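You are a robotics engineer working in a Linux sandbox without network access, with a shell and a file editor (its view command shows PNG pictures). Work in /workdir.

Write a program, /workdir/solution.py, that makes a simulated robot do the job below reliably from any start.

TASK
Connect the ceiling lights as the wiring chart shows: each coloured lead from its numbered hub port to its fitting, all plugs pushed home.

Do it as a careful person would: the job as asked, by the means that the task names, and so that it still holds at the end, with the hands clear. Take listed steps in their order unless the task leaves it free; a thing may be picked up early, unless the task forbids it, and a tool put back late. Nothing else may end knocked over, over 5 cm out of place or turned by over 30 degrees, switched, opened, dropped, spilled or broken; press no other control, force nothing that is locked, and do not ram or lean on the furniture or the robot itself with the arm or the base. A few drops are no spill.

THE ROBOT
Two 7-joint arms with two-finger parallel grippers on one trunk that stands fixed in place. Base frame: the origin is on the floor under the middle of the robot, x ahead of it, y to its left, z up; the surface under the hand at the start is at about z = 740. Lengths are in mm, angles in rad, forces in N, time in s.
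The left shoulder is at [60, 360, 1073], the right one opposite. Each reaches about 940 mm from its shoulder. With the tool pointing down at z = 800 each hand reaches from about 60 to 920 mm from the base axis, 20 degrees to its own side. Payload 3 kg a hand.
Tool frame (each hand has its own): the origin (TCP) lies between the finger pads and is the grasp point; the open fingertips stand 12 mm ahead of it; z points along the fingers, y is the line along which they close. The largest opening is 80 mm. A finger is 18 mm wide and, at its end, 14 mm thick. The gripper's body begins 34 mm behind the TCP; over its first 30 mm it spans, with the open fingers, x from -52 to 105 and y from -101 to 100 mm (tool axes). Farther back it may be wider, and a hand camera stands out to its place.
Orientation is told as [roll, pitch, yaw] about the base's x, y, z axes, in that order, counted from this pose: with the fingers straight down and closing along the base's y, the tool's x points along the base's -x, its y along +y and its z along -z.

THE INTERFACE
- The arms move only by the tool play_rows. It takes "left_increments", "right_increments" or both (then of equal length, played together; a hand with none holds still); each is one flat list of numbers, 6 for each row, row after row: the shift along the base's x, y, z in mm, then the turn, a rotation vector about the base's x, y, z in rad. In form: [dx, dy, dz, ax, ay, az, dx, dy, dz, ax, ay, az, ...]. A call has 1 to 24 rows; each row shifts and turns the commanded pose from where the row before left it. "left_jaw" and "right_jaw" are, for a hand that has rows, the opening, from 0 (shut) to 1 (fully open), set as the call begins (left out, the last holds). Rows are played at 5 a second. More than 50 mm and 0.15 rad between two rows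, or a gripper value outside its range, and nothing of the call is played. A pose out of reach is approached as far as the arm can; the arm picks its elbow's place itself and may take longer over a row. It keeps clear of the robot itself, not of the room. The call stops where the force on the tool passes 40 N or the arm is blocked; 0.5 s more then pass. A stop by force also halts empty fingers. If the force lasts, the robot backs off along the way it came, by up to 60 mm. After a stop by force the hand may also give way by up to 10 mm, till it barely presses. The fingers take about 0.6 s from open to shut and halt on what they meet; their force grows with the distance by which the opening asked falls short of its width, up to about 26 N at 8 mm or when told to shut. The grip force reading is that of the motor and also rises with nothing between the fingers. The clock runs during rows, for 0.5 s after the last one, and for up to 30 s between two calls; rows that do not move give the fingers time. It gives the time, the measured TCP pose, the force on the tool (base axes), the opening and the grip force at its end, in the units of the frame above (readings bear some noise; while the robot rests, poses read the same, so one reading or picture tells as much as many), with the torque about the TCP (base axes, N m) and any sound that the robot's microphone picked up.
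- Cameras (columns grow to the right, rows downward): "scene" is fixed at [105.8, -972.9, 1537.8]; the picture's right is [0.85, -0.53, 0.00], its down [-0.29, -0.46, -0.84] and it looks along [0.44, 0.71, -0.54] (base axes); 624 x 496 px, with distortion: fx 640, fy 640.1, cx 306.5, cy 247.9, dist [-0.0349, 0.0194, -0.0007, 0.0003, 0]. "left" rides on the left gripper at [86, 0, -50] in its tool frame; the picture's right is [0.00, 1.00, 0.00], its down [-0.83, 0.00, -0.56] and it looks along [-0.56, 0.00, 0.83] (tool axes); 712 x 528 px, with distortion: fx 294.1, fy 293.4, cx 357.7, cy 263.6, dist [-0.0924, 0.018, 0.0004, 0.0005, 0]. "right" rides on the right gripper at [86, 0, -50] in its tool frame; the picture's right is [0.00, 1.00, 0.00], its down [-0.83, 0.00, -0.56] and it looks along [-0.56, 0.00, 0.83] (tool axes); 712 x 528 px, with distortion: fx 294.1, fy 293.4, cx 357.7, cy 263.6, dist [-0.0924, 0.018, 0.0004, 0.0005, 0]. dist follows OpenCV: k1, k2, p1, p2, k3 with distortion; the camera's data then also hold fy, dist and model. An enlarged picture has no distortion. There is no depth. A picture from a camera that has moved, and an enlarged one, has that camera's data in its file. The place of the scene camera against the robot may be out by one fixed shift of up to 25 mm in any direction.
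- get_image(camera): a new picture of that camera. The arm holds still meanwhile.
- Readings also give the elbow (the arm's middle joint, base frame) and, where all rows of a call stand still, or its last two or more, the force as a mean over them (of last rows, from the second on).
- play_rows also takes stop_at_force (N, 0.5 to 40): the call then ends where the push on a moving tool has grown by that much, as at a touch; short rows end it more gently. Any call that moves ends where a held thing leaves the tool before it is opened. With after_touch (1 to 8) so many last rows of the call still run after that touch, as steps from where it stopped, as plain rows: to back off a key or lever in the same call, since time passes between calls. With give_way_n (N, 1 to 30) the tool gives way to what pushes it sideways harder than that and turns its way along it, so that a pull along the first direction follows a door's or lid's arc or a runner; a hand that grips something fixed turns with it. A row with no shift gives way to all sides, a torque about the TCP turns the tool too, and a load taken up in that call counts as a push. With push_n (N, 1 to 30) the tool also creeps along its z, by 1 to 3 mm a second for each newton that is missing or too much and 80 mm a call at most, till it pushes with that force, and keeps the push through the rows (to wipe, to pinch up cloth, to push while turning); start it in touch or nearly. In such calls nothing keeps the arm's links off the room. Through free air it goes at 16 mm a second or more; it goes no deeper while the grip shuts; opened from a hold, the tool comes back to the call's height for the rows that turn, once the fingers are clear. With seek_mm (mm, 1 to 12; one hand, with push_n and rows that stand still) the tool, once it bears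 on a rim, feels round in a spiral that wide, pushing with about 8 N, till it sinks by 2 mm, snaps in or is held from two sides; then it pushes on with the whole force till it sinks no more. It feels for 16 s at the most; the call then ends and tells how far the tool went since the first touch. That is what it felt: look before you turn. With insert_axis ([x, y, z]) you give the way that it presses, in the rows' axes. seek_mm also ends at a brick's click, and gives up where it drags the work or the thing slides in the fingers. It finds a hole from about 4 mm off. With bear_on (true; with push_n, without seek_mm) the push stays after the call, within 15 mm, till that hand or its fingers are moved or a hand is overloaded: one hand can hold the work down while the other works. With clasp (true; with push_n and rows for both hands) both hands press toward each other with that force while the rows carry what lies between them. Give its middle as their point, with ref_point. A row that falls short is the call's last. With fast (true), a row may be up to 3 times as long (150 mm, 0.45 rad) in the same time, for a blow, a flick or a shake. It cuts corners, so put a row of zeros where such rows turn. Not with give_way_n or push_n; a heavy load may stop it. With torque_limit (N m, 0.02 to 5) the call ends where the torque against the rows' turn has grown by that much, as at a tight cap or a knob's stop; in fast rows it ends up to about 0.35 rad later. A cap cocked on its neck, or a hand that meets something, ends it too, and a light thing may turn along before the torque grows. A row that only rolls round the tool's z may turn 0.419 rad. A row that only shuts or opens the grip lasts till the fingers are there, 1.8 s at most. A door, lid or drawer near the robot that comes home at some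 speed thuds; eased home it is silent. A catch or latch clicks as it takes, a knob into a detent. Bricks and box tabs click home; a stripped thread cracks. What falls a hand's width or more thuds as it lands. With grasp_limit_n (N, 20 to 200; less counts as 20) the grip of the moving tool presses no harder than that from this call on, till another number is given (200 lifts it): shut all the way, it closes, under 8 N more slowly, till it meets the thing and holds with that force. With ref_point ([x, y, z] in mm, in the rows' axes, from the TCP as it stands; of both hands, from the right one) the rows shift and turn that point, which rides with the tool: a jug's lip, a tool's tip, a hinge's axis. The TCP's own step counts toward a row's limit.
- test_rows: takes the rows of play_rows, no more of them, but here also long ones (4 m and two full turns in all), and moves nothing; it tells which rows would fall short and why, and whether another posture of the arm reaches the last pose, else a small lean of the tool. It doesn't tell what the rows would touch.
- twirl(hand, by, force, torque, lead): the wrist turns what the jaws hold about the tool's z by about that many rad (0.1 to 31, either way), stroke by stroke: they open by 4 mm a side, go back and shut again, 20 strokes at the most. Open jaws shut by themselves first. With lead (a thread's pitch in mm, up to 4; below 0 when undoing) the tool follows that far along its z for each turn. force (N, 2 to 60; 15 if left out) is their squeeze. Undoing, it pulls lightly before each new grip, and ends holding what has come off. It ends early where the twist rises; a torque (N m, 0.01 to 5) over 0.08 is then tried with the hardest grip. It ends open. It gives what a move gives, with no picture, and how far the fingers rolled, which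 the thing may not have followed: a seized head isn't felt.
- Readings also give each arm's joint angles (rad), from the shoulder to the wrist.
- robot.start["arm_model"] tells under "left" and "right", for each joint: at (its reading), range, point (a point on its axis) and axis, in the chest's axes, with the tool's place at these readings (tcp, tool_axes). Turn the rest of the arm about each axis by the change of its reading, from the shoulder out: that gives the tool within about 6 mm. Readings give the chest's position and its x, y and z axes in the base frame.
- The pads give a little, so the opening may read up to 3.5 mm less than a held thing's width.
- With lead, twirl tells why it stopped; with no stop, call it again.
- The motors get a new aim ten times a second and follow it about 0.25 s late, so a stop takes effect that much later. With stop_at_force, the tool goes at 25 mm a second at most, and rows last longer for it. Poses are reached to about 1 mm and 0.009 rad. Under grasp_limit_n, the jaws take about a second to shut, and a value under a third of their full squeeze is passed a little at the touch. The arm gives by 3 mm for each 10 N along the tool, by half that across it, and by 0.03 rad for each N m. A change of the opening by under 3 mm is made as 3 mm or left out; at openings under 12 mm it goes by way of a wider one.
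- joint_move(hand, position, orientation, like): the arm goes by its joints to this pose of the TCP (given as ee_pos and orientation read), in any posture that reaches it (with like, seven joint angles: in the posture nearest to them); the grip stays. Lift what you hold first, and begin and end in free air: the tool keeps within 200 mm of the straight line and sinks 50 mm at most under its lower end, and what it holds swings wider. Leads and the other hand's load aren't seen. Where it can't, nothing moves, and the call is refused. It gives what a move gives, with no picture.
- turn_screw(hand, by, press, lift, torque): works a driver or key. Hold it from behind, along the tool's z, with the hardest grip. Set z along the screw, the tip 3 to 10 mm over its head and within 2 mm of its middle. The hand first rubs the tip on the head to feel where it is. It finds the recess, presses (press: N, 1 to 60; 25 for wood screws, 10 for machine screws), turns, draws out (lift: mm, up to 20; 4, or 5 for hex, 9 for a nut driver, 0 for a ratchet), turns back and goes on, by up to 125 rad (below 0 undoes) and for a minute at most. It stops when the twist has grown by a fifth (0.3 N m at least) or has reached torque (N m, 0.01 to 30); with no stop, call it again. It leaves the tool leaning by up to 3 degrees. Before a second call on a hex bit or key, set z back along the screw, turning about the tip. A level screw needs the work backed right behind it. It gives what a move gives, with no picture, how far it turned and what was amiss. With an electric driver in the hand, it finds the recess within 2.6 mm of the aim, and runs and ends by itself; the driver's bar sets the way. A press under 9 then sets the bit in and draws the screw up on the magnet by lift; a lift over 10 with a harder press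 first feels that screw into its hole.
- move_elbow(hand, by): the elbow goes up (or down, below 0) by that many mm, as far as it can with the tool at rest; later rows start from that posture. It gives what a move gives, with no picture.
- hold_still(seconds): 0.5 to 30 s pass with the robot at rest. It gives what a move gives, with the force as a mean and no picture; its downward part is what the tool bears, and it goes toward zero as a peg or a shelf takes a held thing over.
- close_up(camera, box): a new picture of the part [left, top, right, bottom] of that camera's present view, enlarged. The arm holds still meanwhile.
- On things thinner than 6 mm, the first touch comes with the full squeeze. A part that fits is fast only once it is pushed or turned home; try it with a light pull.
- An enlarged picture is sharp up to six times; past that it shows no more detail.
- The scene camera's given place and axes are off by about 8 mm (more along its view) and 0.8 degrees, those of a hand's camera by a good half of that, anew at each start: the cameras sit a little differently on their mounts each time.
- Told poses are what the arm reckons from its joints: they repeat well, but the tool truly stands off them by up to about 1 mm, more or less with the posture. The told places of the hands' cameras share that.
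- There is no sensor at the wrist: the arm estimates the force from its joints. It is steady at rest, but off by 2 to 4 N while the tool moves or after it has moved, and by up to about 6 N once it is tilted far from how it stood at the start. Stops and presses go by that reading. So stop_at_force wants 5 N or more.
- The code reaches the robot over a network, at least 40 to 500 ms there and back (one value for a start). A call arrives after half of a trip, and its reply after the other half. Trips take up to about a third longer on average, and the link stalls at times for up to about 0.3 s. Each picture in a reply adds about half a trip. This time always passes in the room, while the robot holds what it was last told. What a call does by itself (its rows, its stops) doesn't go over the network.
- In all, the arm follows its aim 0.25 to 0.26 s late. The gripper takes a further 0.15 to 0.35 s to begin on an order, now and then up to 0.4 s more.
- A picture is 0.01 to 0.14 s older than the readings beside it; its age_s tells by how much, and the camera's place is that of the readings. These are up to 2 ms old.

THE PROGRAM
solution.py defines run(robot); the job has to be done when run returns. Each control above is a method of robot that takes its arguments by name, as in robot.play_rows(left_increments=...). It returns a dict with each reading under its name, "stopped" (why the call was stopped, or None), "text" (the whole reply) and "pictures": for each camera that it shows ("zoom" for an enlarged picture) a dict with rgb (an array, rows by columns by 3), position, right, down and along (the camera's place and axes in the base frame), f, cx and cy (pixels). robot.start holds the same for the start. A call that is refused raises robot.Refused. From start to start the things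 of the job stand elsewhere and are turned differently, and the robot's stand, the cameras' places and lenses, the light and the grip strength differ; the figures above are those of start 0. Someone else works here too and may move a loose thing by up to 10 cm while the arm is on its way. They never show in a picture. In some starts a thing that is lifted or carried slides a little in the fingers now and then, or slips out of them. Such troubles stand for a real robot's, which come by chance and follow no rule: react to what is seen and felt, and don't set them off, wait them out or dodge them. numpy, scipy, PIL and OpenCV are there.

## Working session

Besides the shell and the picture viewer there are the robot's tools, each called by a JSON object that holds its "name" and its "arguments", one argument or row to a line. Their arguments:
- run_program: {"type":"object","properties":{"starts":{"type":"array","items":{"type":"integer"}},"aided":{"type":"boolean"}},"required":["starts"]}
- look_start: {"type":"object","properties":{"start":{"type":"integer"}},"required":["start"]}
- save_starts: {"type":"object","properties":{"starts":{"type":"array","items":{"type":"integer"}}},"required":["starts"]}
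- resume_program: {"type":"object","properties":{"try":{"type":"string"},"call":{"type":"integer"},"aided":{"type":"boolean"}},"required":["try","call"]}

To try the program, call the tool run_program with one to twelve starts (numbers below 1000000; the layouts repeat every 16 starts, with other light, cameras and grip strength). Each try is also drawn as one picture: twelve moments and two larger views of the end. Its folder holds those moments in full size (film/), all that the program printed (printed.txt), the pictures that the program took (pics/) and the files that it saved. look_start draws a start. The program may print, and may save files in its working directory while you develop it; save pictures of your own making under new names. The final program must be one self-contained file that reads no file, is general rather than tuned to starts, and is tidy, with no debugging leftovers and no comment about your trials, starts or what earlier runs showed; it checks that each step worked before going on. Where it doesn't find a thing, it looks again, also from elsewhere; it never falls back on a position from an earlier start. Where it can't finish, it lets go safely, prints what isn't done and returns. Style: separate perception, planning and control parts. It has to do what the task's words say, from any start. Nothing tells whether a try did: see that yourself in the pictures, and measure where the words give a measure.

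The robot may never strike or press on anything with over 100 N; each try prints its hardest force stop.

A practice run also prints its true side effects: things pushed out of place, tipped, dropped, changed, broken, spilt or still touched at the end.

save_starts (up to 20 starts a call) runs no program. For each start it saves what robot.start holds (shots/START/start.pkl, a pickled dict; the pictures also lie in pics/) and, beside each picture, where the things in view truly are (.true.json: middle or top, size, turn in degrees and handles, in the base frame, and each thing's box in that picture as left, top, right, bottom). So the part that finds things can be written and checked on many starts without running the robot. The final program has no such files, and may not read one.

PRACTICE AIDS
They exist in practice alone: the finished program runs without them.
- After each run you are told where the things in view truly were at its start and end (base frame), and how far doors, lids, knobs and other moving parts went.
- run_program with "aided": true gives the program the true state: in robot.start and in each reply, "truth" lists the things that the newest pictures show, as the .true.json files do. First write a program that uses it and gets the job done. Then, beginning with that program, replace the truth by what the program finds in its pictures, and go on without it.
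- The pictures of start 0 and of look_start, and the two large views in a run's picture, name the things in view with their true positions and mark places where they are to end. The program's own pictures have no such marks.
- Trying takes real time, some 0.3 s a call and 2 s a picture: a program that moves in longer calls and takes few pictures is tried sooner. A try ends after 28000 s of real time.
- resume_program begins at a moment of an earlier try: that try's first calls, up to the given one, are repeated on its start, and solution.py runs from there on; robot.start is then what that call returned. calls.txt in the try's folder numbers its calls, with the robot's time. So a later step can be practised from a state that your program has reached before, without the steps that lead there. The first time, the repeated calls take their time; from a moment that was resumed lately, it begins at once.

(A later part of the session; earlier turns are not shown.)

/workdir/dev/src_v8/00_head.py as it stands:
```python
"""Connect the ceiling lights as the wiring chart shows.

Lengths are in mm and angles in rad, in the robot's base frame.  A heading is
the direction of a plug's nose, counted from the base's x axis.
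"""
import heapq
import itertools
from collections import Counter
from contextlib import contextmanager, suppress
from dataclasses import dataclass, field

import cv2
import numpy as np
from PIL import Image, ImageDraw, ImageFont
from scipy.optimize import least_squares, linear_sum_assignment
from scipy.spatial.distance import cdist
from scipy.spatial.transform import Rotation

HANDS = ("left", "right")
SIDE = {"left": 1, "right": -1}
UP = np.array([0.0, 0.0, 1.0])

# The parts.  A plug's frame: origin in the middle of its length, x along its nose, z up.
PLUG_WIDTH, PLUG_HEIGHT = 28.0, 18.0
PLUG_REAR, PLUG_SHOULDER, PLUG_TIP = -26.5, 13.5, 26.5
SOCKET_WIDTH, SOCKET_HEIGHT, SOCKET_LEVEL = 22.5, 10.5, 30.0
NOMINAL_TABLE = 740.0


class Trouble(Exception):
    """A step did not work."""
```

View /workdir/runs/055_start7009/film.png

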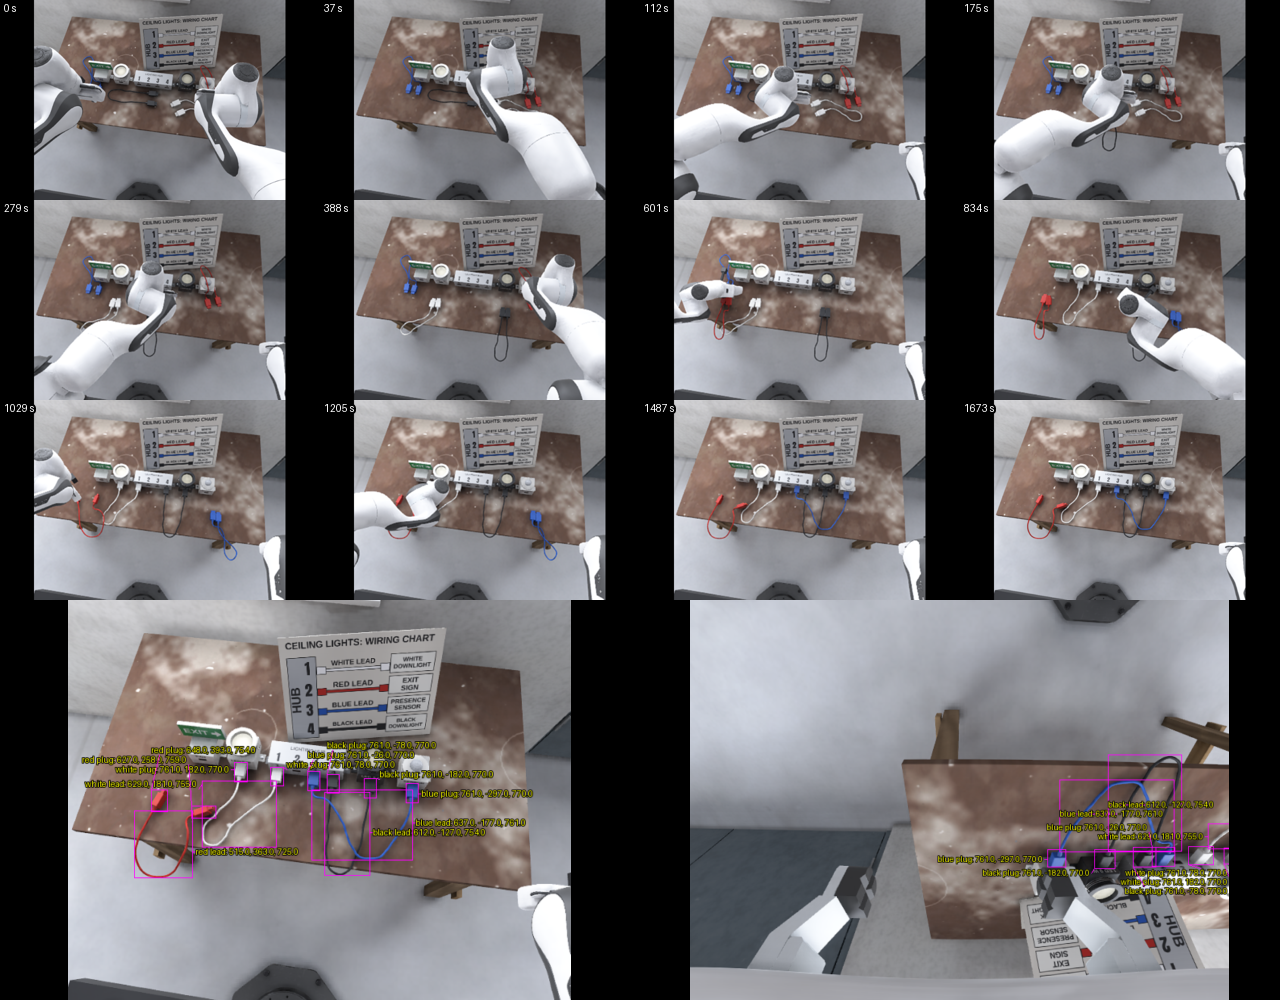

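```bash
cd /workdir; cat dev/src/00_head.py dev/src/40_plugs.py
```

```text
"""Connect the ceiling lights as the wiring chart shows.

The hand cameras survey the table, the sockets and the chart.  Each lead is
laid out near its fitting, its plugs are pushed in one by one until they snap,
and at the end every socket is inspected.

Lengths are in mm and angles in rad, in the robot's base frame.  A heading is
the direction of a plug's nose, counted from the base's x axis.
"""
import heapq
import itertools
from collections import Counter
from contextlib import contextmanager, suppress
from dataclasses import dataclass, field

import cv2
import numpy as np
from PIL import Image, ImageDraw, ImageFont
from scipy.optimize import least_squares, linear_sum_assignment
from scipy.spatial.distance import cdist
from scipy.spatial.transform import Rotation

HANDS = ("left", "right")
SIDE = {"left": 1, "right": -1}
UP = np.array([0.0, 0.0, 1.0])

# The parts.  A plug's frame: origin in the middle of its length, x along its nose, z up.
PLUG_WIDTH, PLUG_HEIGHT = 28.0, 18.0
PLUG_REAR, PLUG_SHOULDER, PLUG_TIP = -26.5, 13.5, 26.5
SOCKET_WIDTH, SOCKET_HEIGHT, SOCKET_LEVEL = 22.5, 10.5, 30.0
NOMINAL_TABLE = 740.0


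class Trouble(Exception):
    """A step did not work."""


# ======================================================================
# Perception: the table and the plugs
# ======================================================================

BODY = np.array([(PLUG_REAR, -PLUG_WIDTH / 2, -PLUG_HEIGHT / 2), (PLUG_SHOULDER, PLUG_WIDTH / 2, PLUG_HEIGHT / 2)])
NOSE = np.array([(PLUG_SHOULDER, -11.0, -5.0), (PLUG_TIP, 11.0, 5.0)])
BOOT = np.array([(PLUG_REAR - 13, -6.0, -6.0), (PLUG_REAR, 6.0, 6.0)])
SURE, SURELY_HELD = 0.66, 1.2  # likenesses from which a plug counts as seen, on the table and in the fingers

# The ways a plug can lie, from its pose when flat: a kinked cable may lift its nose or roll it on its side.
FLAT = level_pose((0, 0, 0), 0)
POSTURES = [Pose((-PLUG_REAR * np.sin(pitch) - PLUG_HEIGHT / 2 * (1 - np.cos(pitch))) * UP, turned("y", -pitch))
            for pitch in (0.2, 0.35, 0.5)] + [Pose((PLUG_WIDTH - PLUG_HEIGHT) / 2 * UP, turned("x", np.pi / 2))]


def is_on_its_side(plug):
    return plug.axes[2, 2] < 0.5


@dataclass
class Table:
    level: float
    front: float
    back: float

    def flat(self, plug):
        """The plug's pose if it lay flat."""
        return level_pose((*plug.origin[:2], self.level + PLUG_HEIGHT / 2), plug.heading)

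    def sheet(self, step, aim, radius):
        """Points of the top near the aim."""
        return grid(np.arange(max(self.front, aim[0] - radius), min(self.back, aim[0] + radius), step),
                    np.arange(aim[1] - radius, aim[1] + radius, step), [self.level])[:, :, 0]


def find_table(views, level, face):
    """The strip of table on which leads may lie, from the edge nearest the robot."""
    sheet = grid(np.arange(face - 400, face - 140, 2), np.arange(-400, 400, 8), [level])[:, :, 0]
    tops = [view.sample(view.tones, sheet) for view in views]
    steps = np.concatenate([np.linalg.norm(top[2:] - top[:-2], axis=2) for top in tops], axis=1)
    return Table(level, sheet[1 + np.median(np.nan_to_num(steps), axis=1).argmax(), 0, 0], face + 90)


def ramp(value, zero, one):
    return np.clip((value - zero) / (one - zero), 0, 1)


def weighted(terms, weights):
    return (terms * weights).sum(1) / (weights.sum(1) + 1)


def best_fit(fits):
    return max(fits, key=lambda fit: fit[1])


def crosses(box, start, way, near):
    """Whether the lines start + t * way meet the box at some t above near."""
    enter, leave = near, np.inf
    for axis in range(3):
        rate = 1 / (way[..., axis] + np.float32(1e-6))
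        first, second = ((np.float32(side) - start[..., axis]) * rate for side in box[:, axis])
        enter, leave = np.maximum(enter, np.minimum(first, second)), np.minimum(leave, np.maximum(first, second))
    return leave > enter


def plug_edges():
    """Points on the plug's rounded edges, with each edge's direction and the normals of its two faces."""
    edges = []
    for box, axis, ends in itertools.product((BODY, NOSE), range(3), itertools.product((0, 1), repeat=2)):
        others = [k for k in range(3) if k != axis]
        normals = np.eye(3)[others] * (2 * np.array(ends) - 1)[:, None]
        if box is NOSE and normals[0, 0] < 0:
            continue
        corner = np.zeros(3)
        corner[others] = box[ends, others]
        low, high = box[0, axis] + 3, box[1, axis] - 3
        for place in np.linspace(low, high, 2 + int((high - low) / 6)):
            edges.append([corner + place * np.eye(3)[axis] - 0.45 * normals.sum(0), np.eye(3)[axis], *normals])
    return np.array(edges, np.float32).transpose(1, 0, 2)


EDGES = plug_edges()
SHELL = lattice(((-23, -12, 0, 10), (-11, 0, 11), (7,)), ((-23, 10), (-11, 11), (-4,)),
                ((17, 21, 24), (-9, -7, 7, 9), (3,)))
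INSIDE = np.vstack([SHELL, lattice((range(-51, -29, 3), (0,), (0,)))])
AROUND = lattice(((-20, -6, 8, 22), (-18, 18), (-6, 8)), ((30, 33, 36), (-4, 0, 4), (0,)),
                 ((-32, -36, -40), (-10, 10), (-2, 2)))


class Look:
    """A view of the table round an aim, prepared for finding plugs in it."""

    def __init__(self, view, table, aim):
        self.view, self.table, self.aim = view, table, aim
        self.clear = view.unhidden()
        self.tones = {}
        red, green, blue = self.blurred(1.0).transpose(2, 0, 1)
        light, warmth = (red + green + blue) / 3, red - blue
        top = view.sample(np.where(self.clear, light, np.nan), table.sheet(4, aim, 300)[:55])
        if np.isfinite(top).sum() < 50:
            raise Trouble("the table is not in view")
        light -= np.nanmedian(top)
        self.masks = {"white": ramp(abs(warmth), 0.2, 0.1) * ramp(light, 0.1, 0.55),
                      "black": ramp(warmth, 0.08, 0) * ramp(warmth, -0.3, -0.18) * ramp(light, 0.75, 0.45),
                      "red": ramp((red - green) * np.exp(light), 0.22, 0.4),
                      "blue": ramp(-warmth * np.exp(light), 0.16, 0.35)}

    def blurred(self, blur):
        if blur not in self.tones:
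            self.tones[blur] = cv2.GaussianBlur(self.view.tones, (0, 0), blur)
        return self.tones[blur]

    def blur_for(self, point, length):
        """That length at that point in pixels, to the half pixel."""
        return max(1.0, round(2 * length * self.view.focal[0] / np.linalg.norm(point - self.view.origin)) / 2)

    def edges(self, poses, blur):
        """For many poses: how strongly the picture shows each edge point, and whether that point is in sight."""
        eye = poses.local(self.view.origin)
        points, ways, *normals = EDGES
        seen = np.maximum(*(((eye - points) * normal).sum(2) for normal in normals)) > 0
        for core in (BODY - [(-1.2,), (1.2,)], NOSE - [(-1.2,), (1.2,)], BOOT):
            seen &= ~crosses(core, points, eye - points, 0)
        here = self.view.project(poses.place(points))
        aside = (self.view.project(poses.place(points + ways)) - here)[..., ::-1] * (1, -1)
        aside *= blur / (np.linalg.norm(aside, axis=2, keepdims=True) + 1e-6)
        tones = self.blurred(blur)
        step = np.linalg.norm(values_at(tones, here + aside) - values_at(tones, here - aside), axis=2)
        return step / (step + 0.25), seen

    def tint(self, colour, points):
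        return self.view.sample(self.masks[colour], points, outside=0)

    def likeness(self, colour, poses, blur):
        """For many poses: how well a plug so placed explains the picture's edges and colours, about 1 at best."""
        eye = poses.local(self.view.origin)
        free = ~(crosses(BODY * 1.1, AROUND, eye - AROUND, -9) | crosses(NOSE * 1.1, AROUND, eye - AROUND, -9))
        spill = weighted(self.tint(colour, poses.place(AROUND)), free)
        fill = self.tint(colour, poses.place(INSIDE)).mean(1) - 0.7 * spill
        return 0.7 * weighted(*self.edges(poses, blur)) + 0.5 * fill

    def held_likeness(self, colour, poses, blur):
        """The like for a plug between the fingers, where every further edge in sight counts in favour."""
        strength, seen = self.edges(poses, blur)
        ahead = AROUND[AROUND[:, 0] > 5]
        fill = self.tint(colour, poses.place(SHELL)).mean(1) - 0.7 * self.tint(colour, poses.place(ahead)).mean(1)
        return ((strength - 0.15) * seen).sum(1) / 32 + fill

    def seated_likeness(self, colour, poses, blur):
        """The like for a plug whose nose is hidden in a socket."""
        strength, seen = self.edges(poses, blur)
        outer, behind = INSIDE[INSIDE[:, 0] < PLUG_SHOULDER], AROUND[AROUND[:, 0] < PLUG_REAR - 8]
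        fill = self.tint(colour, poses.place(outer)).mean(1) - 0.7 * self.tint(colour, poses.place(behind)).mean(1)
        return 0.7 * weighted(strength, seen & (EDGES[0, :, 0] < PLUG_SHOULDER - 2)) + 0.5 * fill

    def fit(self, measure, colour, pose, spread, rounds, finest, posture=FLAT):
        """The best pose near this one, and its measure; spread is in the plug's own shifts and turns."""
        random, best, spread = np.random.default_rng(0), np.zeros(6), np.array(spread, float)
        for k in range(rounds):
            tries = best + random.normal(size=(160, 6)) * spread
            tries[0] = best
            turns = Rotation.from_rotvec(tries[:, 3:]).as_matrix()
            poses = Poses(pose.place(tries[:, :3]), pose.axes @ turns) @ posture
            scores = measure(colour, poses, self.blur_for(pose.origin, 1.6 if k < rounds / 2 else finest))
            elite = tries[np.argsort(-scores)[:14]]
            best, spread = elite.mean(0), 0.25 * spread + 0.75 * elite.std(0)
        return Pose(poses.origins[scores.argmax()], poses.axes[scores.argmax()]), scores.max()

    def refit(self, colour, pose):
        """The pose of the plug that lies near that one, and its likeness.  It is flat unless plainly seen not to be."""
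        spread = (2.5, 2.5, 0, 0, 0, 0.12)
        flat, score = self.fit(self.likeness, colour, self.table.flat(pose), spread, 7, 0.8)
        if score > SURE - 0.12 and np.linalg.norm(flat.origin - self.aim) < 120:
            other, better = best_fit(self.fit(self.likeness, colour, flat, spread, 7, 0.8, posture)
                                     for posture in POSTURES)
            if better - 0.03 > score:
                return other, better - 0.03
        return flat, score

    def tipped(self, colour, pose):
        """The best pose of a plug in the fingers, if it is free to slide and tip from that one, and its likeness."""
        fits = []
        for _ in range(3):
            for pitch, rise in itertools.product((0, -0.3, 0.3), (0, -5, 6)):
                start = pose @ Pose((rise - 13 * pitch) * UP, turned("y", pitch))
                fits.append(self.fit(self.held_likeness, colour, start, (2.5, 0.6, 2.5, 0, 0.1, 0), 12, 0.4))
            before, (pose, score) = pose, best_fit(fits)
            if np.linalg.norm(pose.origin - before.origin) < 4:
                break
        return pose, score

    def held(self, colour, pose, doubt):
        """The pose of a plug that was taken in that one, and its likeness.

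        A view along the plug tells little about its pitch: it counts as tipped only if that is likelier by the doubt.
        """
        starts = (pose @ level_pose((ahead, 0, 0), 0) for ahead in (0, 6))
        slid = best_fit(self.fit(self.held_likeness, colour, start, (2.5, 0.6, 0, 0, 0, 0), 8, 0.4) for start in starts)
        tipped = self.tipped(colour, pose)
        seen, score = tipped if tipped[1] - doubt > slid[1] else slid
        sideways = pose.axes[:, 1]
        return seen.shifted(-sideways * ((seen.origin - pose.origin) @ sideways)), score

    def gap(self, colour, home):
        """How far the plug stands out from that pose in its socket; None if none is seen there."""
        starts = (home @ level_pose((-out, 0, 0), 0) for out in (0, 5, 10))
        pose, score = best_fit(self.fit(self.seated_likeness, colour, start, (2, 1, 0, 0, 0, 0), 7, 0.8)
                               for start in starts)
        return -(home.inverse() @ pose).origin[0] if score > SURE else None

    def sees(self, points, screens):
        """Whether none of the (pose, corners) boxes hides each point."""
        return ~np.any([crosses(box, pose.inverse().place(points), (self.view.origin - points) @ pose.axes, 0)
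                        for pose, box in screens], axis=0)

    def plugs(self, colour, radius, screens):
        """Sightings, as (pose, likeness, colour), of plugs that lie near the aim; some may claim the same room."""
        sheet = self.table.sheet(2, self.aim, radius) + (PLUG_HEIGHT - 4) * UP
        mask = np.nan_to_num(self.view.sample(np.where(self.clear, self.masks[colour], 0), sheet))
        seeds = sheet[::2, ::2][(cv2.blur(mask, (10, 10)) > 0.6)[::2, ::2] & (cv2.blur(mask, (50, 50)) < 0.7)[::2, ::2]]
        seeds = seeds[self.sees(seeds, screens)] - (PLUG_HEIGHT / 2 - 4) * UP
        if not len(seeds):
            return []
        headings = np.arange(0, 2 * np.pi, np.pi / 10)
        places = np.array([seeds + 5 * along(heading) for heading in headings])
        blur = self.blur_for(self.aim, 2.2)
        scores = np.array([self.likeness(colour, Poses(origins, turned("z", heading)[None]), blur)
                           for origins, heading in zip(places, headings)])
        found = []
        while len(found) < 14 and scores.max() > 0.42:
            turn, seed = np.unravel_index(scores.argmax(), scores.shape)
            found.append(self.refit(colour, level_pose(places[turn, seed], headings[turn])))
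            if found[-1][1] > SURE:
                found.append(self.refit(colour, found[-1][0] @ level_pose((-7, 0, 0), np.pi)))
            scores[np.ix_(abs(wrapped(headings - headings[turn])) < 0.8,
                          np.linalg.norm(seeds - seeds[seed], axis=1) < 16)] = 0
        return [(pose, score, colour) for pose, score in found
                if score > SURE and self.sees(pose.place((-6, 0, PLUG_HEIGHT / 2)), screens)]


def distinct(sightings):
    """Of the sightings that claim the same room, the best; best first."""
    kept = []
    for sighting in sorted(sightings, key=lambda item: -item[1]):
        if not any((abs((other.inverse() @ sighting[0]).place(SHELL)[:, :2]) < (22, 11)).all(1).any()
                   for other, _, _ in kept):
            kept.append(sighting)
    return kept
```

```bash
cd /workdir; cat dev/src/50_plan.py; sed -n 90,110p dev/harness.py
```

```text
# ======================================================================
# Planning
# ======================================================================
# A spot is a pose of the tool, given as x, y, z, yaw and tilt (see tool_pose); its yaw is not wrapped.

SHOULDER, REACH, WRIST_RANGE = np.array([60.0, 360.0]), 790.0, (-3.95, 2.2)
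CABLE_LENGTH = 420.0
CORD = np.array([(BOOT[0, 0] - 25, -4.0, -9.0), (BOOT[0, 0], 4.0, 3.0)])  # the stiff start of a cable
LANE_DEPTH, LANE_STEP = 122.0, 55.0  # from the sockets to the plugs laid out, and from one lane to the next
OWN_LANES = (-6.5, -3.5, 3.5, 6.5)  # in steps from the middle of the hub, in the order of the fittings


@dataclass(eq=False)
class Lead:
    colour: str
    sockets: dict  # name -> pose, the hub's port first
    loose: list = field(default_factory=list)  # poses of the plugs that lie on the table, as last seen
    seated: set = field(default_factory=set)  # names of the sockets that hold a plug of it
    slid: list = field(default_factory=list)  # (from, to) of the slides since it was last lifted
    hindered: bool = False  # whether something kept the fingers from taking it just now
    mishaps: int = 0

    @property
    def port(self):
        return list(self.sockets.values())[0]

    @property
    def fitting(self):
        return list(self.sockets.values())[1]

    def ends(self):
        return self.loose + [home_pose(self.sockets[name]) for name in self.seated]

    def open_sockets(self):
        return [name for name in self.sockets if name not in self.seated]

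    def take_from(self, sightings):
        """Note where the loose plugs lie, if all are among the sightings; returns whether they are."""
        poses = [pose for pose, _, colour in sightings if colour == self.colour]
        complete = len(poses) >= len(self.open_sockets())
        if complete:
            self.loose = poses[:len(self.open_sockets())]
        return complete

    def has_slid(self, plug, shift):
        """Whether much the same slide was tried before; the cable may well undo it again."""
        return any(np.linalg.norm(plug.origin - start) < 6 and np.linalg.norm(plug.origin + shift - end) < 22
                   for start, end in self.slid)

    def next_socket(self):
        """The farther socket comes first: that spreads the springy cable, so the other plug is not dragged along."""
        return max(self.open_sockets(),
                   key=lambda name: np.linalg.norm(self.sockets[name].origin - middle(self.loose).origin))

    def plug_for(self, name):
        """The loose plug that gets to that socket without crossing the other.

        A plug with its nose in the air goes to the port, though: only the low hub leaves room for its grasp.
        """
        side = np.sign(self.sockets[name].origin[1] - middle(self.sockets.values()).origin[1])
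        low = 1 if self.sockets[name] is self.port else -1
        across = middle(self.loose).axes[:, 1]
        return max(self.loose, key=lambda plug: side * plug.origin @ across + 400 * low * plug.pitch)


@dataclass(eq=False)
class Move:
    """What one hand is to do: come down at start with that opening, and go to the end at that height."""
    hand: str
    start: np.ndarray
    end: np.ndarray
    opening: float = 0.0
    lift: float = 0.0


def best_first(options):
    return [option for cost, option in sorted(options, key=lambda item: item[0]) if cost < np.inf]


def home_pose(socket, gap=0.0):
    """The pose of a plug whose shoulder is that far from the socket."""
    return socket @ level_pose((-PLUG_SHOULDER - gap, 0, 0), 0)


def spot_pose(spot):
    return tool_pose(spot[:3], *spot[3:])


def spot_of(pose, yaw):
    """The tool's pose as the spot whose yaw is nearest to that one."""
    yaw = yaw + wrapped(np.arctan2(-pose.axes[0, 1], pose.axes[1, 1]) - yaw)
    return np.array([*pose.origin, yaw, np.arctan2(pose.axes[:, 2] @ along(yaw), -pose.axes[2, 2])])


def raised(spot, by):
    return spot + (0, 0, by, 0, 0)


def astride(plug, back, lean, half_turns, skew=0.0, spare=4.0):
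    """The spot for taking a plug so far behind its middle, the fingers leaning toward its nose.

    The fingertips stay so much over its underside.  With an odd number of half turns the camera is on the nose's side.
    """
    rise = spare - PLUG_HEIGHT / 2 + 12 * np.cos(lean) + 9 * abs(np.sin(lean))
    return np.array([*plug.place((-back, 0, rise)), plug.heading + half_turns * np.pi + skew,
                     (lean + plug.pitch) * (-1) ** half_turns])


def opening_for(count, skew=0.0):
    return 80.0 if count == 2 else PLUG_WIDTH / np.cos(skew) + 24 * abs(np.tan(skew)) + 11


def middle(plugs):
    """One level pose for plugs that lie side by side."""
    nose = sum(plug.axes[:, 0] for plug in plugs)
    return level_pose(np.mean([plug.origin for plug in plugs], axis=0), np.arctan2(nose[1], nose[0]))


def side_by_side(lane, apart):
    return [lane @ level_pose((0, side * apart / 2, 0), 0) for side in (-1, 1)]


def block(x, y, z, step=10):
    return grid(*(np.linspace(a, b, 1 + int(np.ceil(abs(b - a) / step))) for a, b in (x, y, z))).reshape(-1, 3)


def are_gathered(plugs):
    """Whether the open fingers fit round both plugs."""
    first, second = (middle(plugs).inverse() @ plug for plug in plugs)
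    apart, skew = abs(first.origin - second.origin), abs(first.heading - second.heading)
    return apart[1] + PLUG_WIDTH + 16 * skew < 72.5 and apart[0] < 17 and skew < 0.45


def outline(plugs):
    """Points, seen from above, on two plugs and along the likely course of their cable."""
    share = np.linspace(0, 1, 40)[:, None]
    weights = np.hstack([(1 - share) ** 3, 3 * share * (1 - share) ** 2, 3 * share ** 2 * (1 - share), share ** 3])
    for reach in range(40, 400, 10):
        first, second = (plug.place([(PLUG_REAR, 0, 0), (PLUG_REAR - reach, 0, 0)]) for plug in plugs)
        cable = weights @ np.vstack([first, second[::-1]])
        if np.linalg.norm(np.diff(cable, axis=0), axis=1).sum() > CABLE_LENGTH:
            break
    bodies = [plug.place(grid((-20, -7, 7, 22), (-11, 11), (0,)).reshape(-1, 3)) for plug in plugs]
    return np.vstack(bodies + [cable])[:, :2]


GRIPPER_BODY = np.vstack([
    block((-22, 22), (-101, 101), (-34, -34), 15), block((-30, 30), (-101, 101), (-46, -46), 15),
    block((-30, 30), (-101, 101), (-70, -100), 30), block((-52, -28), (-21, 21), (-46, -86), 14),
    block((30, 77), (-15, 15), (-55, -55), 15), block((77, 111), (-14, 14), (-48, -82), 17)])
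FINGER = np.vstack([block((-9, 9), (0, 14), (-6, 12)), block((-10, 10), (6, 20), (-16, -16)),
                    block((-10, 10), (12, 26), (-28, -28))])
PLUG_POINTS = np.vstack([block(*box.T, step=14) for box in (BODY, NOSE, BOOT)])


def gripper_points(spot, opening):
    finger = FINGER + (0, opening / 2, 0)
    return spot_pose(spot).place(np.vstack([GRIPPER_BODY, finger, finger * (1, -1, 1)]))


def plug_boxes(plugs):
    return [(plug, box) for plug in plugs for box in (BODY, NOSE, BOOT, CORD)]


def distances(points, boxes):
    """From each point to the nearest of the (pose, corners) boxes; negative inside."""
    nearest = np.full(len(points), 100.0)
    for pose, (low, high) in boxes:
        local = (points - pose.origin) @ pose.axes
        out = np.maximum(low - local, local - high)
        nearest = np.minimum(nearest, np.linalg.norm(np.maximum(out, 0), axis=1) + np.minimum(out.max(1), 0))
    return nearest


def clearance(points, boxes):
    centre = points.mean(0)
    reach = np.linalg.norm(points - centre, axis=1).max() + 30
    near = [(pose, box) for pose, box in boxes
            if np.linalg.norm(pose.place(box.mean(0)) - centre) < reach + np.linalg.norm(box[1] - box[0]) / 2]
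    return distances(points, near).min()


def strain(hand, spot):
    """0 for an easy spot, more toward the end of the arm's reach or its wrist's range, infinite beyond."""
    out = spot[:2] - SHOULDER * (1, SIDE[hand])
    twist = spot[3] - np.arctan2(out[1], out[0])
    outward = spot[4] * np.cos(twist)
    spare_reach = REACH + 150 * min(outward, 0) + 110 * np.clip(outward, 0, 0.45) - np.linalg.norm(out)
    spare_twist = min(SIDE[hand] * twist - WRIST_RANGE[0], WRIST_RANGE[1] - SIDE[hand] * twist)
    if spare_reach < 0 or spare_twist < 0:
        return np.inf
    return max(0, 1 - spare_reach / 60) + max(0, 1 - spare_twist / 0.5)


def by_either_hand(cost, start, end, *details):
    """The (cost, move) pairs of the hands that can go from start to end."""
    costs = {hand: cost + strain(hand, start) + strain(hand, end) for hand in HANDS}
    return [(costs[hand], Move(hand, start, end, *details)) for hand in HANDS if costs[hand] < np.inf]


class Bench:
    """What is known of the work, and the choices that follow from it."""

    def __init__(self, table, sockets, board, wiring):
        self.table = table
        self.leads = [Lead(colour, {f"port {port}": sockets[port], f"the {fitting}": sockets[fitting]})
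                      for colour, (port, fitting) in wiring.items()]
        self.row = middle([sockets[port] for port in PORTS]).shifted(-SOCKET_LEVEL * UP)
        self.fixtures = [(board, np.array([(-12, -240, -150), (150, 240, 200)]))]
        for name, socket in sockets.items():
            shapes = [(0, 28, 64)] if name in PORTS else [(-2, 44, 90), (40, 54, 105)]
            self.fixtures += [(socket, np.array([(front, -wide, -SOCKET_LEVEL), (90, wide, high - SOCKET_LEVEL)]))
                              for front, wide, high in shapes]

    # ---- Room

    def seated(self):
        return [home_pose(lead.sockets[name]) for lead in self.leads for name in lead.seated]

    def loose(self, but=()):
        return [plug for lead in self.leads for plug in lead.loose if plug not in but]

    def obstacles(self, but=()):
        return self.fixtures + plug_boxes(self.seated() + self.loose(but))

    def screens(self):
        """The things that stand in front of the table in a picture."""
        return self.fixtures + [(plug, BODY * 1.2) for plug in self.seated()]

    def has_room(self, plug, but, margin):
        return (plug.origin[0] > self.table.front + 60
                and clearance(plug.place(PLUG_POINTS), self.obstacles(but)) >= margin)

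    def gripper_fits(self, spot, opening, obstacles, margin):
        return (spot_pose(spot).place(GRIPPER_BODY)[:, 2].min() > self.table.level + 14
                and clearance(gripper_points(spot, opening), obstacles) >= margin)

    # ---- Lanes: each lead is laid out, noses toward the sockets, near its fitting

    def lane(self, offset):
        return self.row @ level_pose((-LANE_DEPTH, offset, PLUG_HEIGHT / 2), 0)

    def own_offset(self, lead):
        return OWN_LANES[sorted(self.leads, key=lambda other: other.fitting.origin[1]).index(lead)] * LANE_STEP

    def in_order(self):
        """The inner leads come first, so that no cable gets to lie over a plug that is still to be taken."""
        return sorted(self.leads, key=lambda lead: abs(self.own_offset(lead)))

    def is_laid_out(self, lead):
        lane = self.lane(self.own_offset(lead)).inverse()
        return all((abs((lane @ plug).origin[:2]) < 50).all() and abs((lane @ plug).heading) < 0.6
                   for plug in lead.loose)

    def next_carry(self, leads):
        """The first (lead, lane) of the shortest series of carries that lays these leads out, or (None, None)."""
        offsets = np.arange(-8.5, 9) * LANE_STEP
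        lanes = [self.lane(offset) for offset in offsets]
        rooms = [outline(side_by_side(lane, 70)) for lane in lanes]
        goals = [int(abs(offsets - self.own_offset(lead)).argmin()) for lead in leads]
        done = [self.is_laid_out(lead) for lead in leads]
        blocked = [{k for k, room in enumerate(rooms) if cdist(room, outline(lead.loose)).min() < 12} for lead in leads]

        def place(index, lane):
            """Where that lead is when in that lane, and the hands that reach it there."""
            origin = middle(leads[index].loose).origin if lane is None else lanes[lane].origin
            spot = np.array([min(origin[0], lanes[0].origin[0]) - 7, origin[1], 0, 0, 0])
            return origin, {hand for hand in HANDS if strain(hand, spot) < np.inf}

        def left_to_do(state):
            return sum(lane != goal and not (lane is None and ready) for lane, goal, ready in zip(state, goals, done))

        places = {key: place(*key) for key in itertools.product(range(len(leads)), [None, *range(len(lanes))])}
        ticket = itertools.count()
        queue, visited = [(0, 0, 0, (None,) * len(leads), None)], set()
        while queue:
            _, _, cost, state, first = heapq.heappop(queue)
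            if not left_to_do(state):
                return first or (None, None)
            if state in visited:
                continue
            visited.add(state)
            for index, lane in itertools.product(range(len(state)), range(len(lanes))):
                (here, near), (there, far) = places[index, state[index]], places[index, lane]
                taken = any(lane in blocked[other] if at is None else abs(at - lane) < 2
                            for other, at in enumerate(state) if other != index)
                if near & far and not taken and lane != state[index]:
                    after = state[:index] + (lane,) + state[index + 1:]
                    spent = cost + 1 + np.linalg.norm(there - here) / 2000
                    heapq.heappush(queue, (spent + 1.2 * left_to_do(after), next(ticket), spent, after,
                                           first or (leads[index], lanes[lane])))
        return None, None

    # ---- Ways to move plugs, best first

    def grasps(self, pose, count, obstacles, margin):
        """Spots at which a hand can take so many plugs, whose middle is at that pose."""
        spots = (astride(pose, 7 + 8 * lean, lean, half_turns)
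                 for lean, half_turns in itertools.product((0, 0.25, -0.25, 0.5, -0.5), range(-2, 3)))
        return [spot for spot in spots
                if by_either_hand(0, spot, spot) and self.gripper_fits(spot, opening_for(count), obstacles, margin)]

    def carries(self, plugs, pose, goal, margin):
        """Ways to take the plugs, whose middle is at that pose, and set them down at the goal."""
        options = []
        for start in self.grasps(pose, len(plugs), self.obstacles(plugs), margin):
            for turn in wrapped(goal.heading - pose.heading) + 2 * np.pi * np.arange(-1, 2):
                end = np.array([*(goal @ pose.inverse()).place(start[:3])[:2], start[2], start[3] + turn, start[4]])
                if abs(turn) < 4.3 and self.gripper_fits(end, opening_for(len(plugs)), self.fixtures, margin):
                    loop_inward = max(0, -np.cos(pose.heading + np.linspace(0, turn, 20)).min()) ** 2
                    options += by_either_hand(abs(turn) / 4 + 2 * abs(start[4]) + 2 * loop_inward, start, end,
                                              opening_for(len(plugs)), 135 + 65 * (loop_inward > 0.2))
        return best_first(options)

    def carries_toward(self, plug, socket):
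        """Ways to take one plug to the free place that is nearest to the socket."""
        places = [self.row @ level_pose((-depth, offset, PLUG_HEIGHT / 2), 0)
                  for depth in (LANE_DEPTH, LANE_DEPTH + 40) for offset in np.arange(-400, 401, 25)]
        for place in sorted(places, key=lambda place: np.linalg.norm(place.origin - socket.origin)):
            moves = self.has_room(place, [plug], 25) and self.carries([plug], plug, place, 3)
            if moves:
                return moves
        return []

    def insertions(self, plug, socket, obstacles, margin):
        """Ways to take the plug and push it into the socket.  Closing fingers turn a skew plug straight.

        A plug with its nose in the air is taken high and steeply, or the gripper would press on its arched cable.
        """
        leans, spare = ((0, 0.25, 0.45), 8.0) if plug.pitch > 0.1 else ((0.45,), 4.0)
        options = []
        for half_turns, lean, back in itertools.product((-1, 1), leans, (15, 22)):
            end = astride(home_pose(socket), back, lean, half_turns, 0, spare)
            if not self.gripper_fits(end, PLUG_WIDTH, self.fixtures, 3):
                continue
            for whole_turns, skew in itertools.product((-1, 0, 1), (0, 0.25, -0.25, 0.5, -0.5)):
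                start = astride(plug, back, lean, half_turns + 2 * whole_turns, skew, spare)
                opening, lift = opening_for(1, skew), min(100, 30 + 0.3 * abs(end[1] - start[1]))
                ways = by_either_hand(6 * abs(skew) + 3 * lean + back / 20, start, end, opening, lift)
                if ways and abs(end[3] - start[3]) < 1.9 and self.gripper_fits(start, opening, obstacles, margin):
                    options += ways
        return best_first(options)

    def slides(self, plug, shift):
        """Ways to press the shut fingertips on the plug and slide it by that much, if its path is free."""
        now, *later = (clearance(plug.place(PLUG_POINTS) + share * shift, self.obstacles([plug]))
                       for share in np.linspace(0, 1, 6))
        if min(later) < min(now, 1) - 1.5:
            return []
        fixed, loose, options = self.fixtures + plug_boxes(self.seated()), plug_boxes(self.loose([plug])), []
        flat = self.table.flat(plug)
        touch = flat.place((BODY[:, 0].mean(), 0, PLUG_HEIGHT / 2))
        for yaw, tilt, aside in itertools.product(np.pi / 6 * np.arange(-7, 8), (0, 0.3, -0.3, -0.6), (0, -6, 6)):
            tip = tool_pose((0, 0, 0), yaw, tilt).place((9 * np.sign(tilt), 0, 12))
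            start = np.array([*(touch + aside * flat.axes[:, 1] - tip), yaw, tilt])
            end = start + (*shift[:2], 0, 0, 0)
            points = np.vstack([gripper_points(spot, 0) for spot in (start, (start + end) / 2, end)])
            if by_either_hand(0, start, end) and clearance(points, fixed) >= 5:
                crowding = max(0, 7 - clearance(points, loose))
                options += by_either_hand(crowding + 4 * abs(tilt) + abs(yaw) / 4 + abs(aside) / 20, start, end)
        return best_first(options)

    def freeing_slides(self, lead, plug, ways_to_take):
        """The shortest new slide, of the plug or of one beside it, after which there are ways to take the plug.

        A slide along the cable tends to spring back, so it counts as longer.
        """
        near = [other for other in self.loose() if np.linalg.norm(other.origin - plug.origin) < 70]
        ways = itertools.product([plug] if lead.hindered else near, range(14, 160, 12), np.pi / 8 * np.arange(16))
        for moved, shift in best_first((length * (1 + 1.5 * abs(np.cos(direction))) + 5 * (moved is not plug),
                                        (moved, length * along(moved.heading + direction)))
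                                       for moved, length, direction in ways):
            there = moved.shifted(shift)
            tried = any(np.linalg.norm(there.origin - end) < 22 for _, end in lead.slid)
            if tried or not self.has_room(there, [moved], 5):
                continue
            taken, others = (there, []) if moved is plug else (plug, [there])
            if ways_to_take(taken, self.obstacles([plug, moved]) + plug_boxes(others)):
                moves = self.slides(moved, shift)
                if moves:
                    lead.slid.append((moved.origin, there.origin))
                    return moves
        return []

    def gathering_slides(self, lead, goal):
        """The next slide toward having both plugs side by side where the fingers can take them together."""
        pair = self.table.flat(middle(lead.loose))
        plugs = sorted(lead.loose, key=lambda plug: (pair.inverse() @ plug).origin[1])
        apart = PLUG_WIDTH + 3
        centres = [self.table.flat(plug).origin + side * apart / 2 * pair.axes[:, 1]
                   for plug, side in zip(plugs, (1, -1))]
        centres += list(pair.origin + grid(np.arange(-140, 81, 10), np.arange(-100, 101, 20), [0]).reshape(-1, 3))
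        options = []
        for centre in centres:
            pose = Pose(centre, pair.axes)
            shifts = [(place.origin - plug.origin) * (1, 1, 0) for place, plug in zip(side_by_side(pose, apart), plugs)]
            needed = [(plug, shift) for plug, shift in zip(plugs, shifts) if np.linalg.norm(shift) > 3]
            options.append((sum(40 + np.linalg.norm(shift) for _, shift in needed), (pose, needed)))
        for pose, needed in best_first(options):
            if (not any(lead.has_slid(*slide) for slide in needed)
                    and all(self.has_room(place, plugs, 4) for place in side_by_side(pose, apart))
                    and self.carries(plugs, pose, goal, 9)):
                for plug, shift in sorted(needed, key=lambda item: np.linalg.norm(item[1])):
                    moves = self.slides(plug, shift)
                    if moves:
                        lead.slid.append((plug.origin, plug.origin + shift))
                        return moves
        return []


            if not any(t['name']==l.colour+' plug' and t['centre'][0]>=760 and np.abs(t['centre']-h).max()<3.5 and abs(t['yaw']+90)<4 for t in T.values()): bad.append(l.colour+' '+k)
    return 'BAD '+str(bad) if bad else 'ALL HOME'
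_run=run; _init=Job.__init__
def init(self,robot):
    robot.job=self; _init(self,robot)
Job.__init__=init
def run(robot):
    global SPY
    SPY=Spy(robot); t=time.process_time()
    v='?'
    try: _run(SPY); v=verdict(SPY.job)
    except Exception: print(traceback.format_exc()); v='CRASH'
    print(v)
    b=SPY.job.bench
    info=b and dict(table=vars(b.table),sockets={k:(p.origin,p.heading) for l in b.leads for k,p in l.sockets.items()},board=(b.fixtures[0][0].origin,b.fixtures[0][0].axes))
    pickle.dump(dict(log=LOG,info=info),open('log.pkl','wb')); open('lines.txt','w').write('\n'.join(LINES)+'\n')
    _print('cpu',round(time.process_time()-t),'seated',b and sum(len(l.seated) for l in b.leads),'troubles',sum(': ' in l for l in LINES),v)
```

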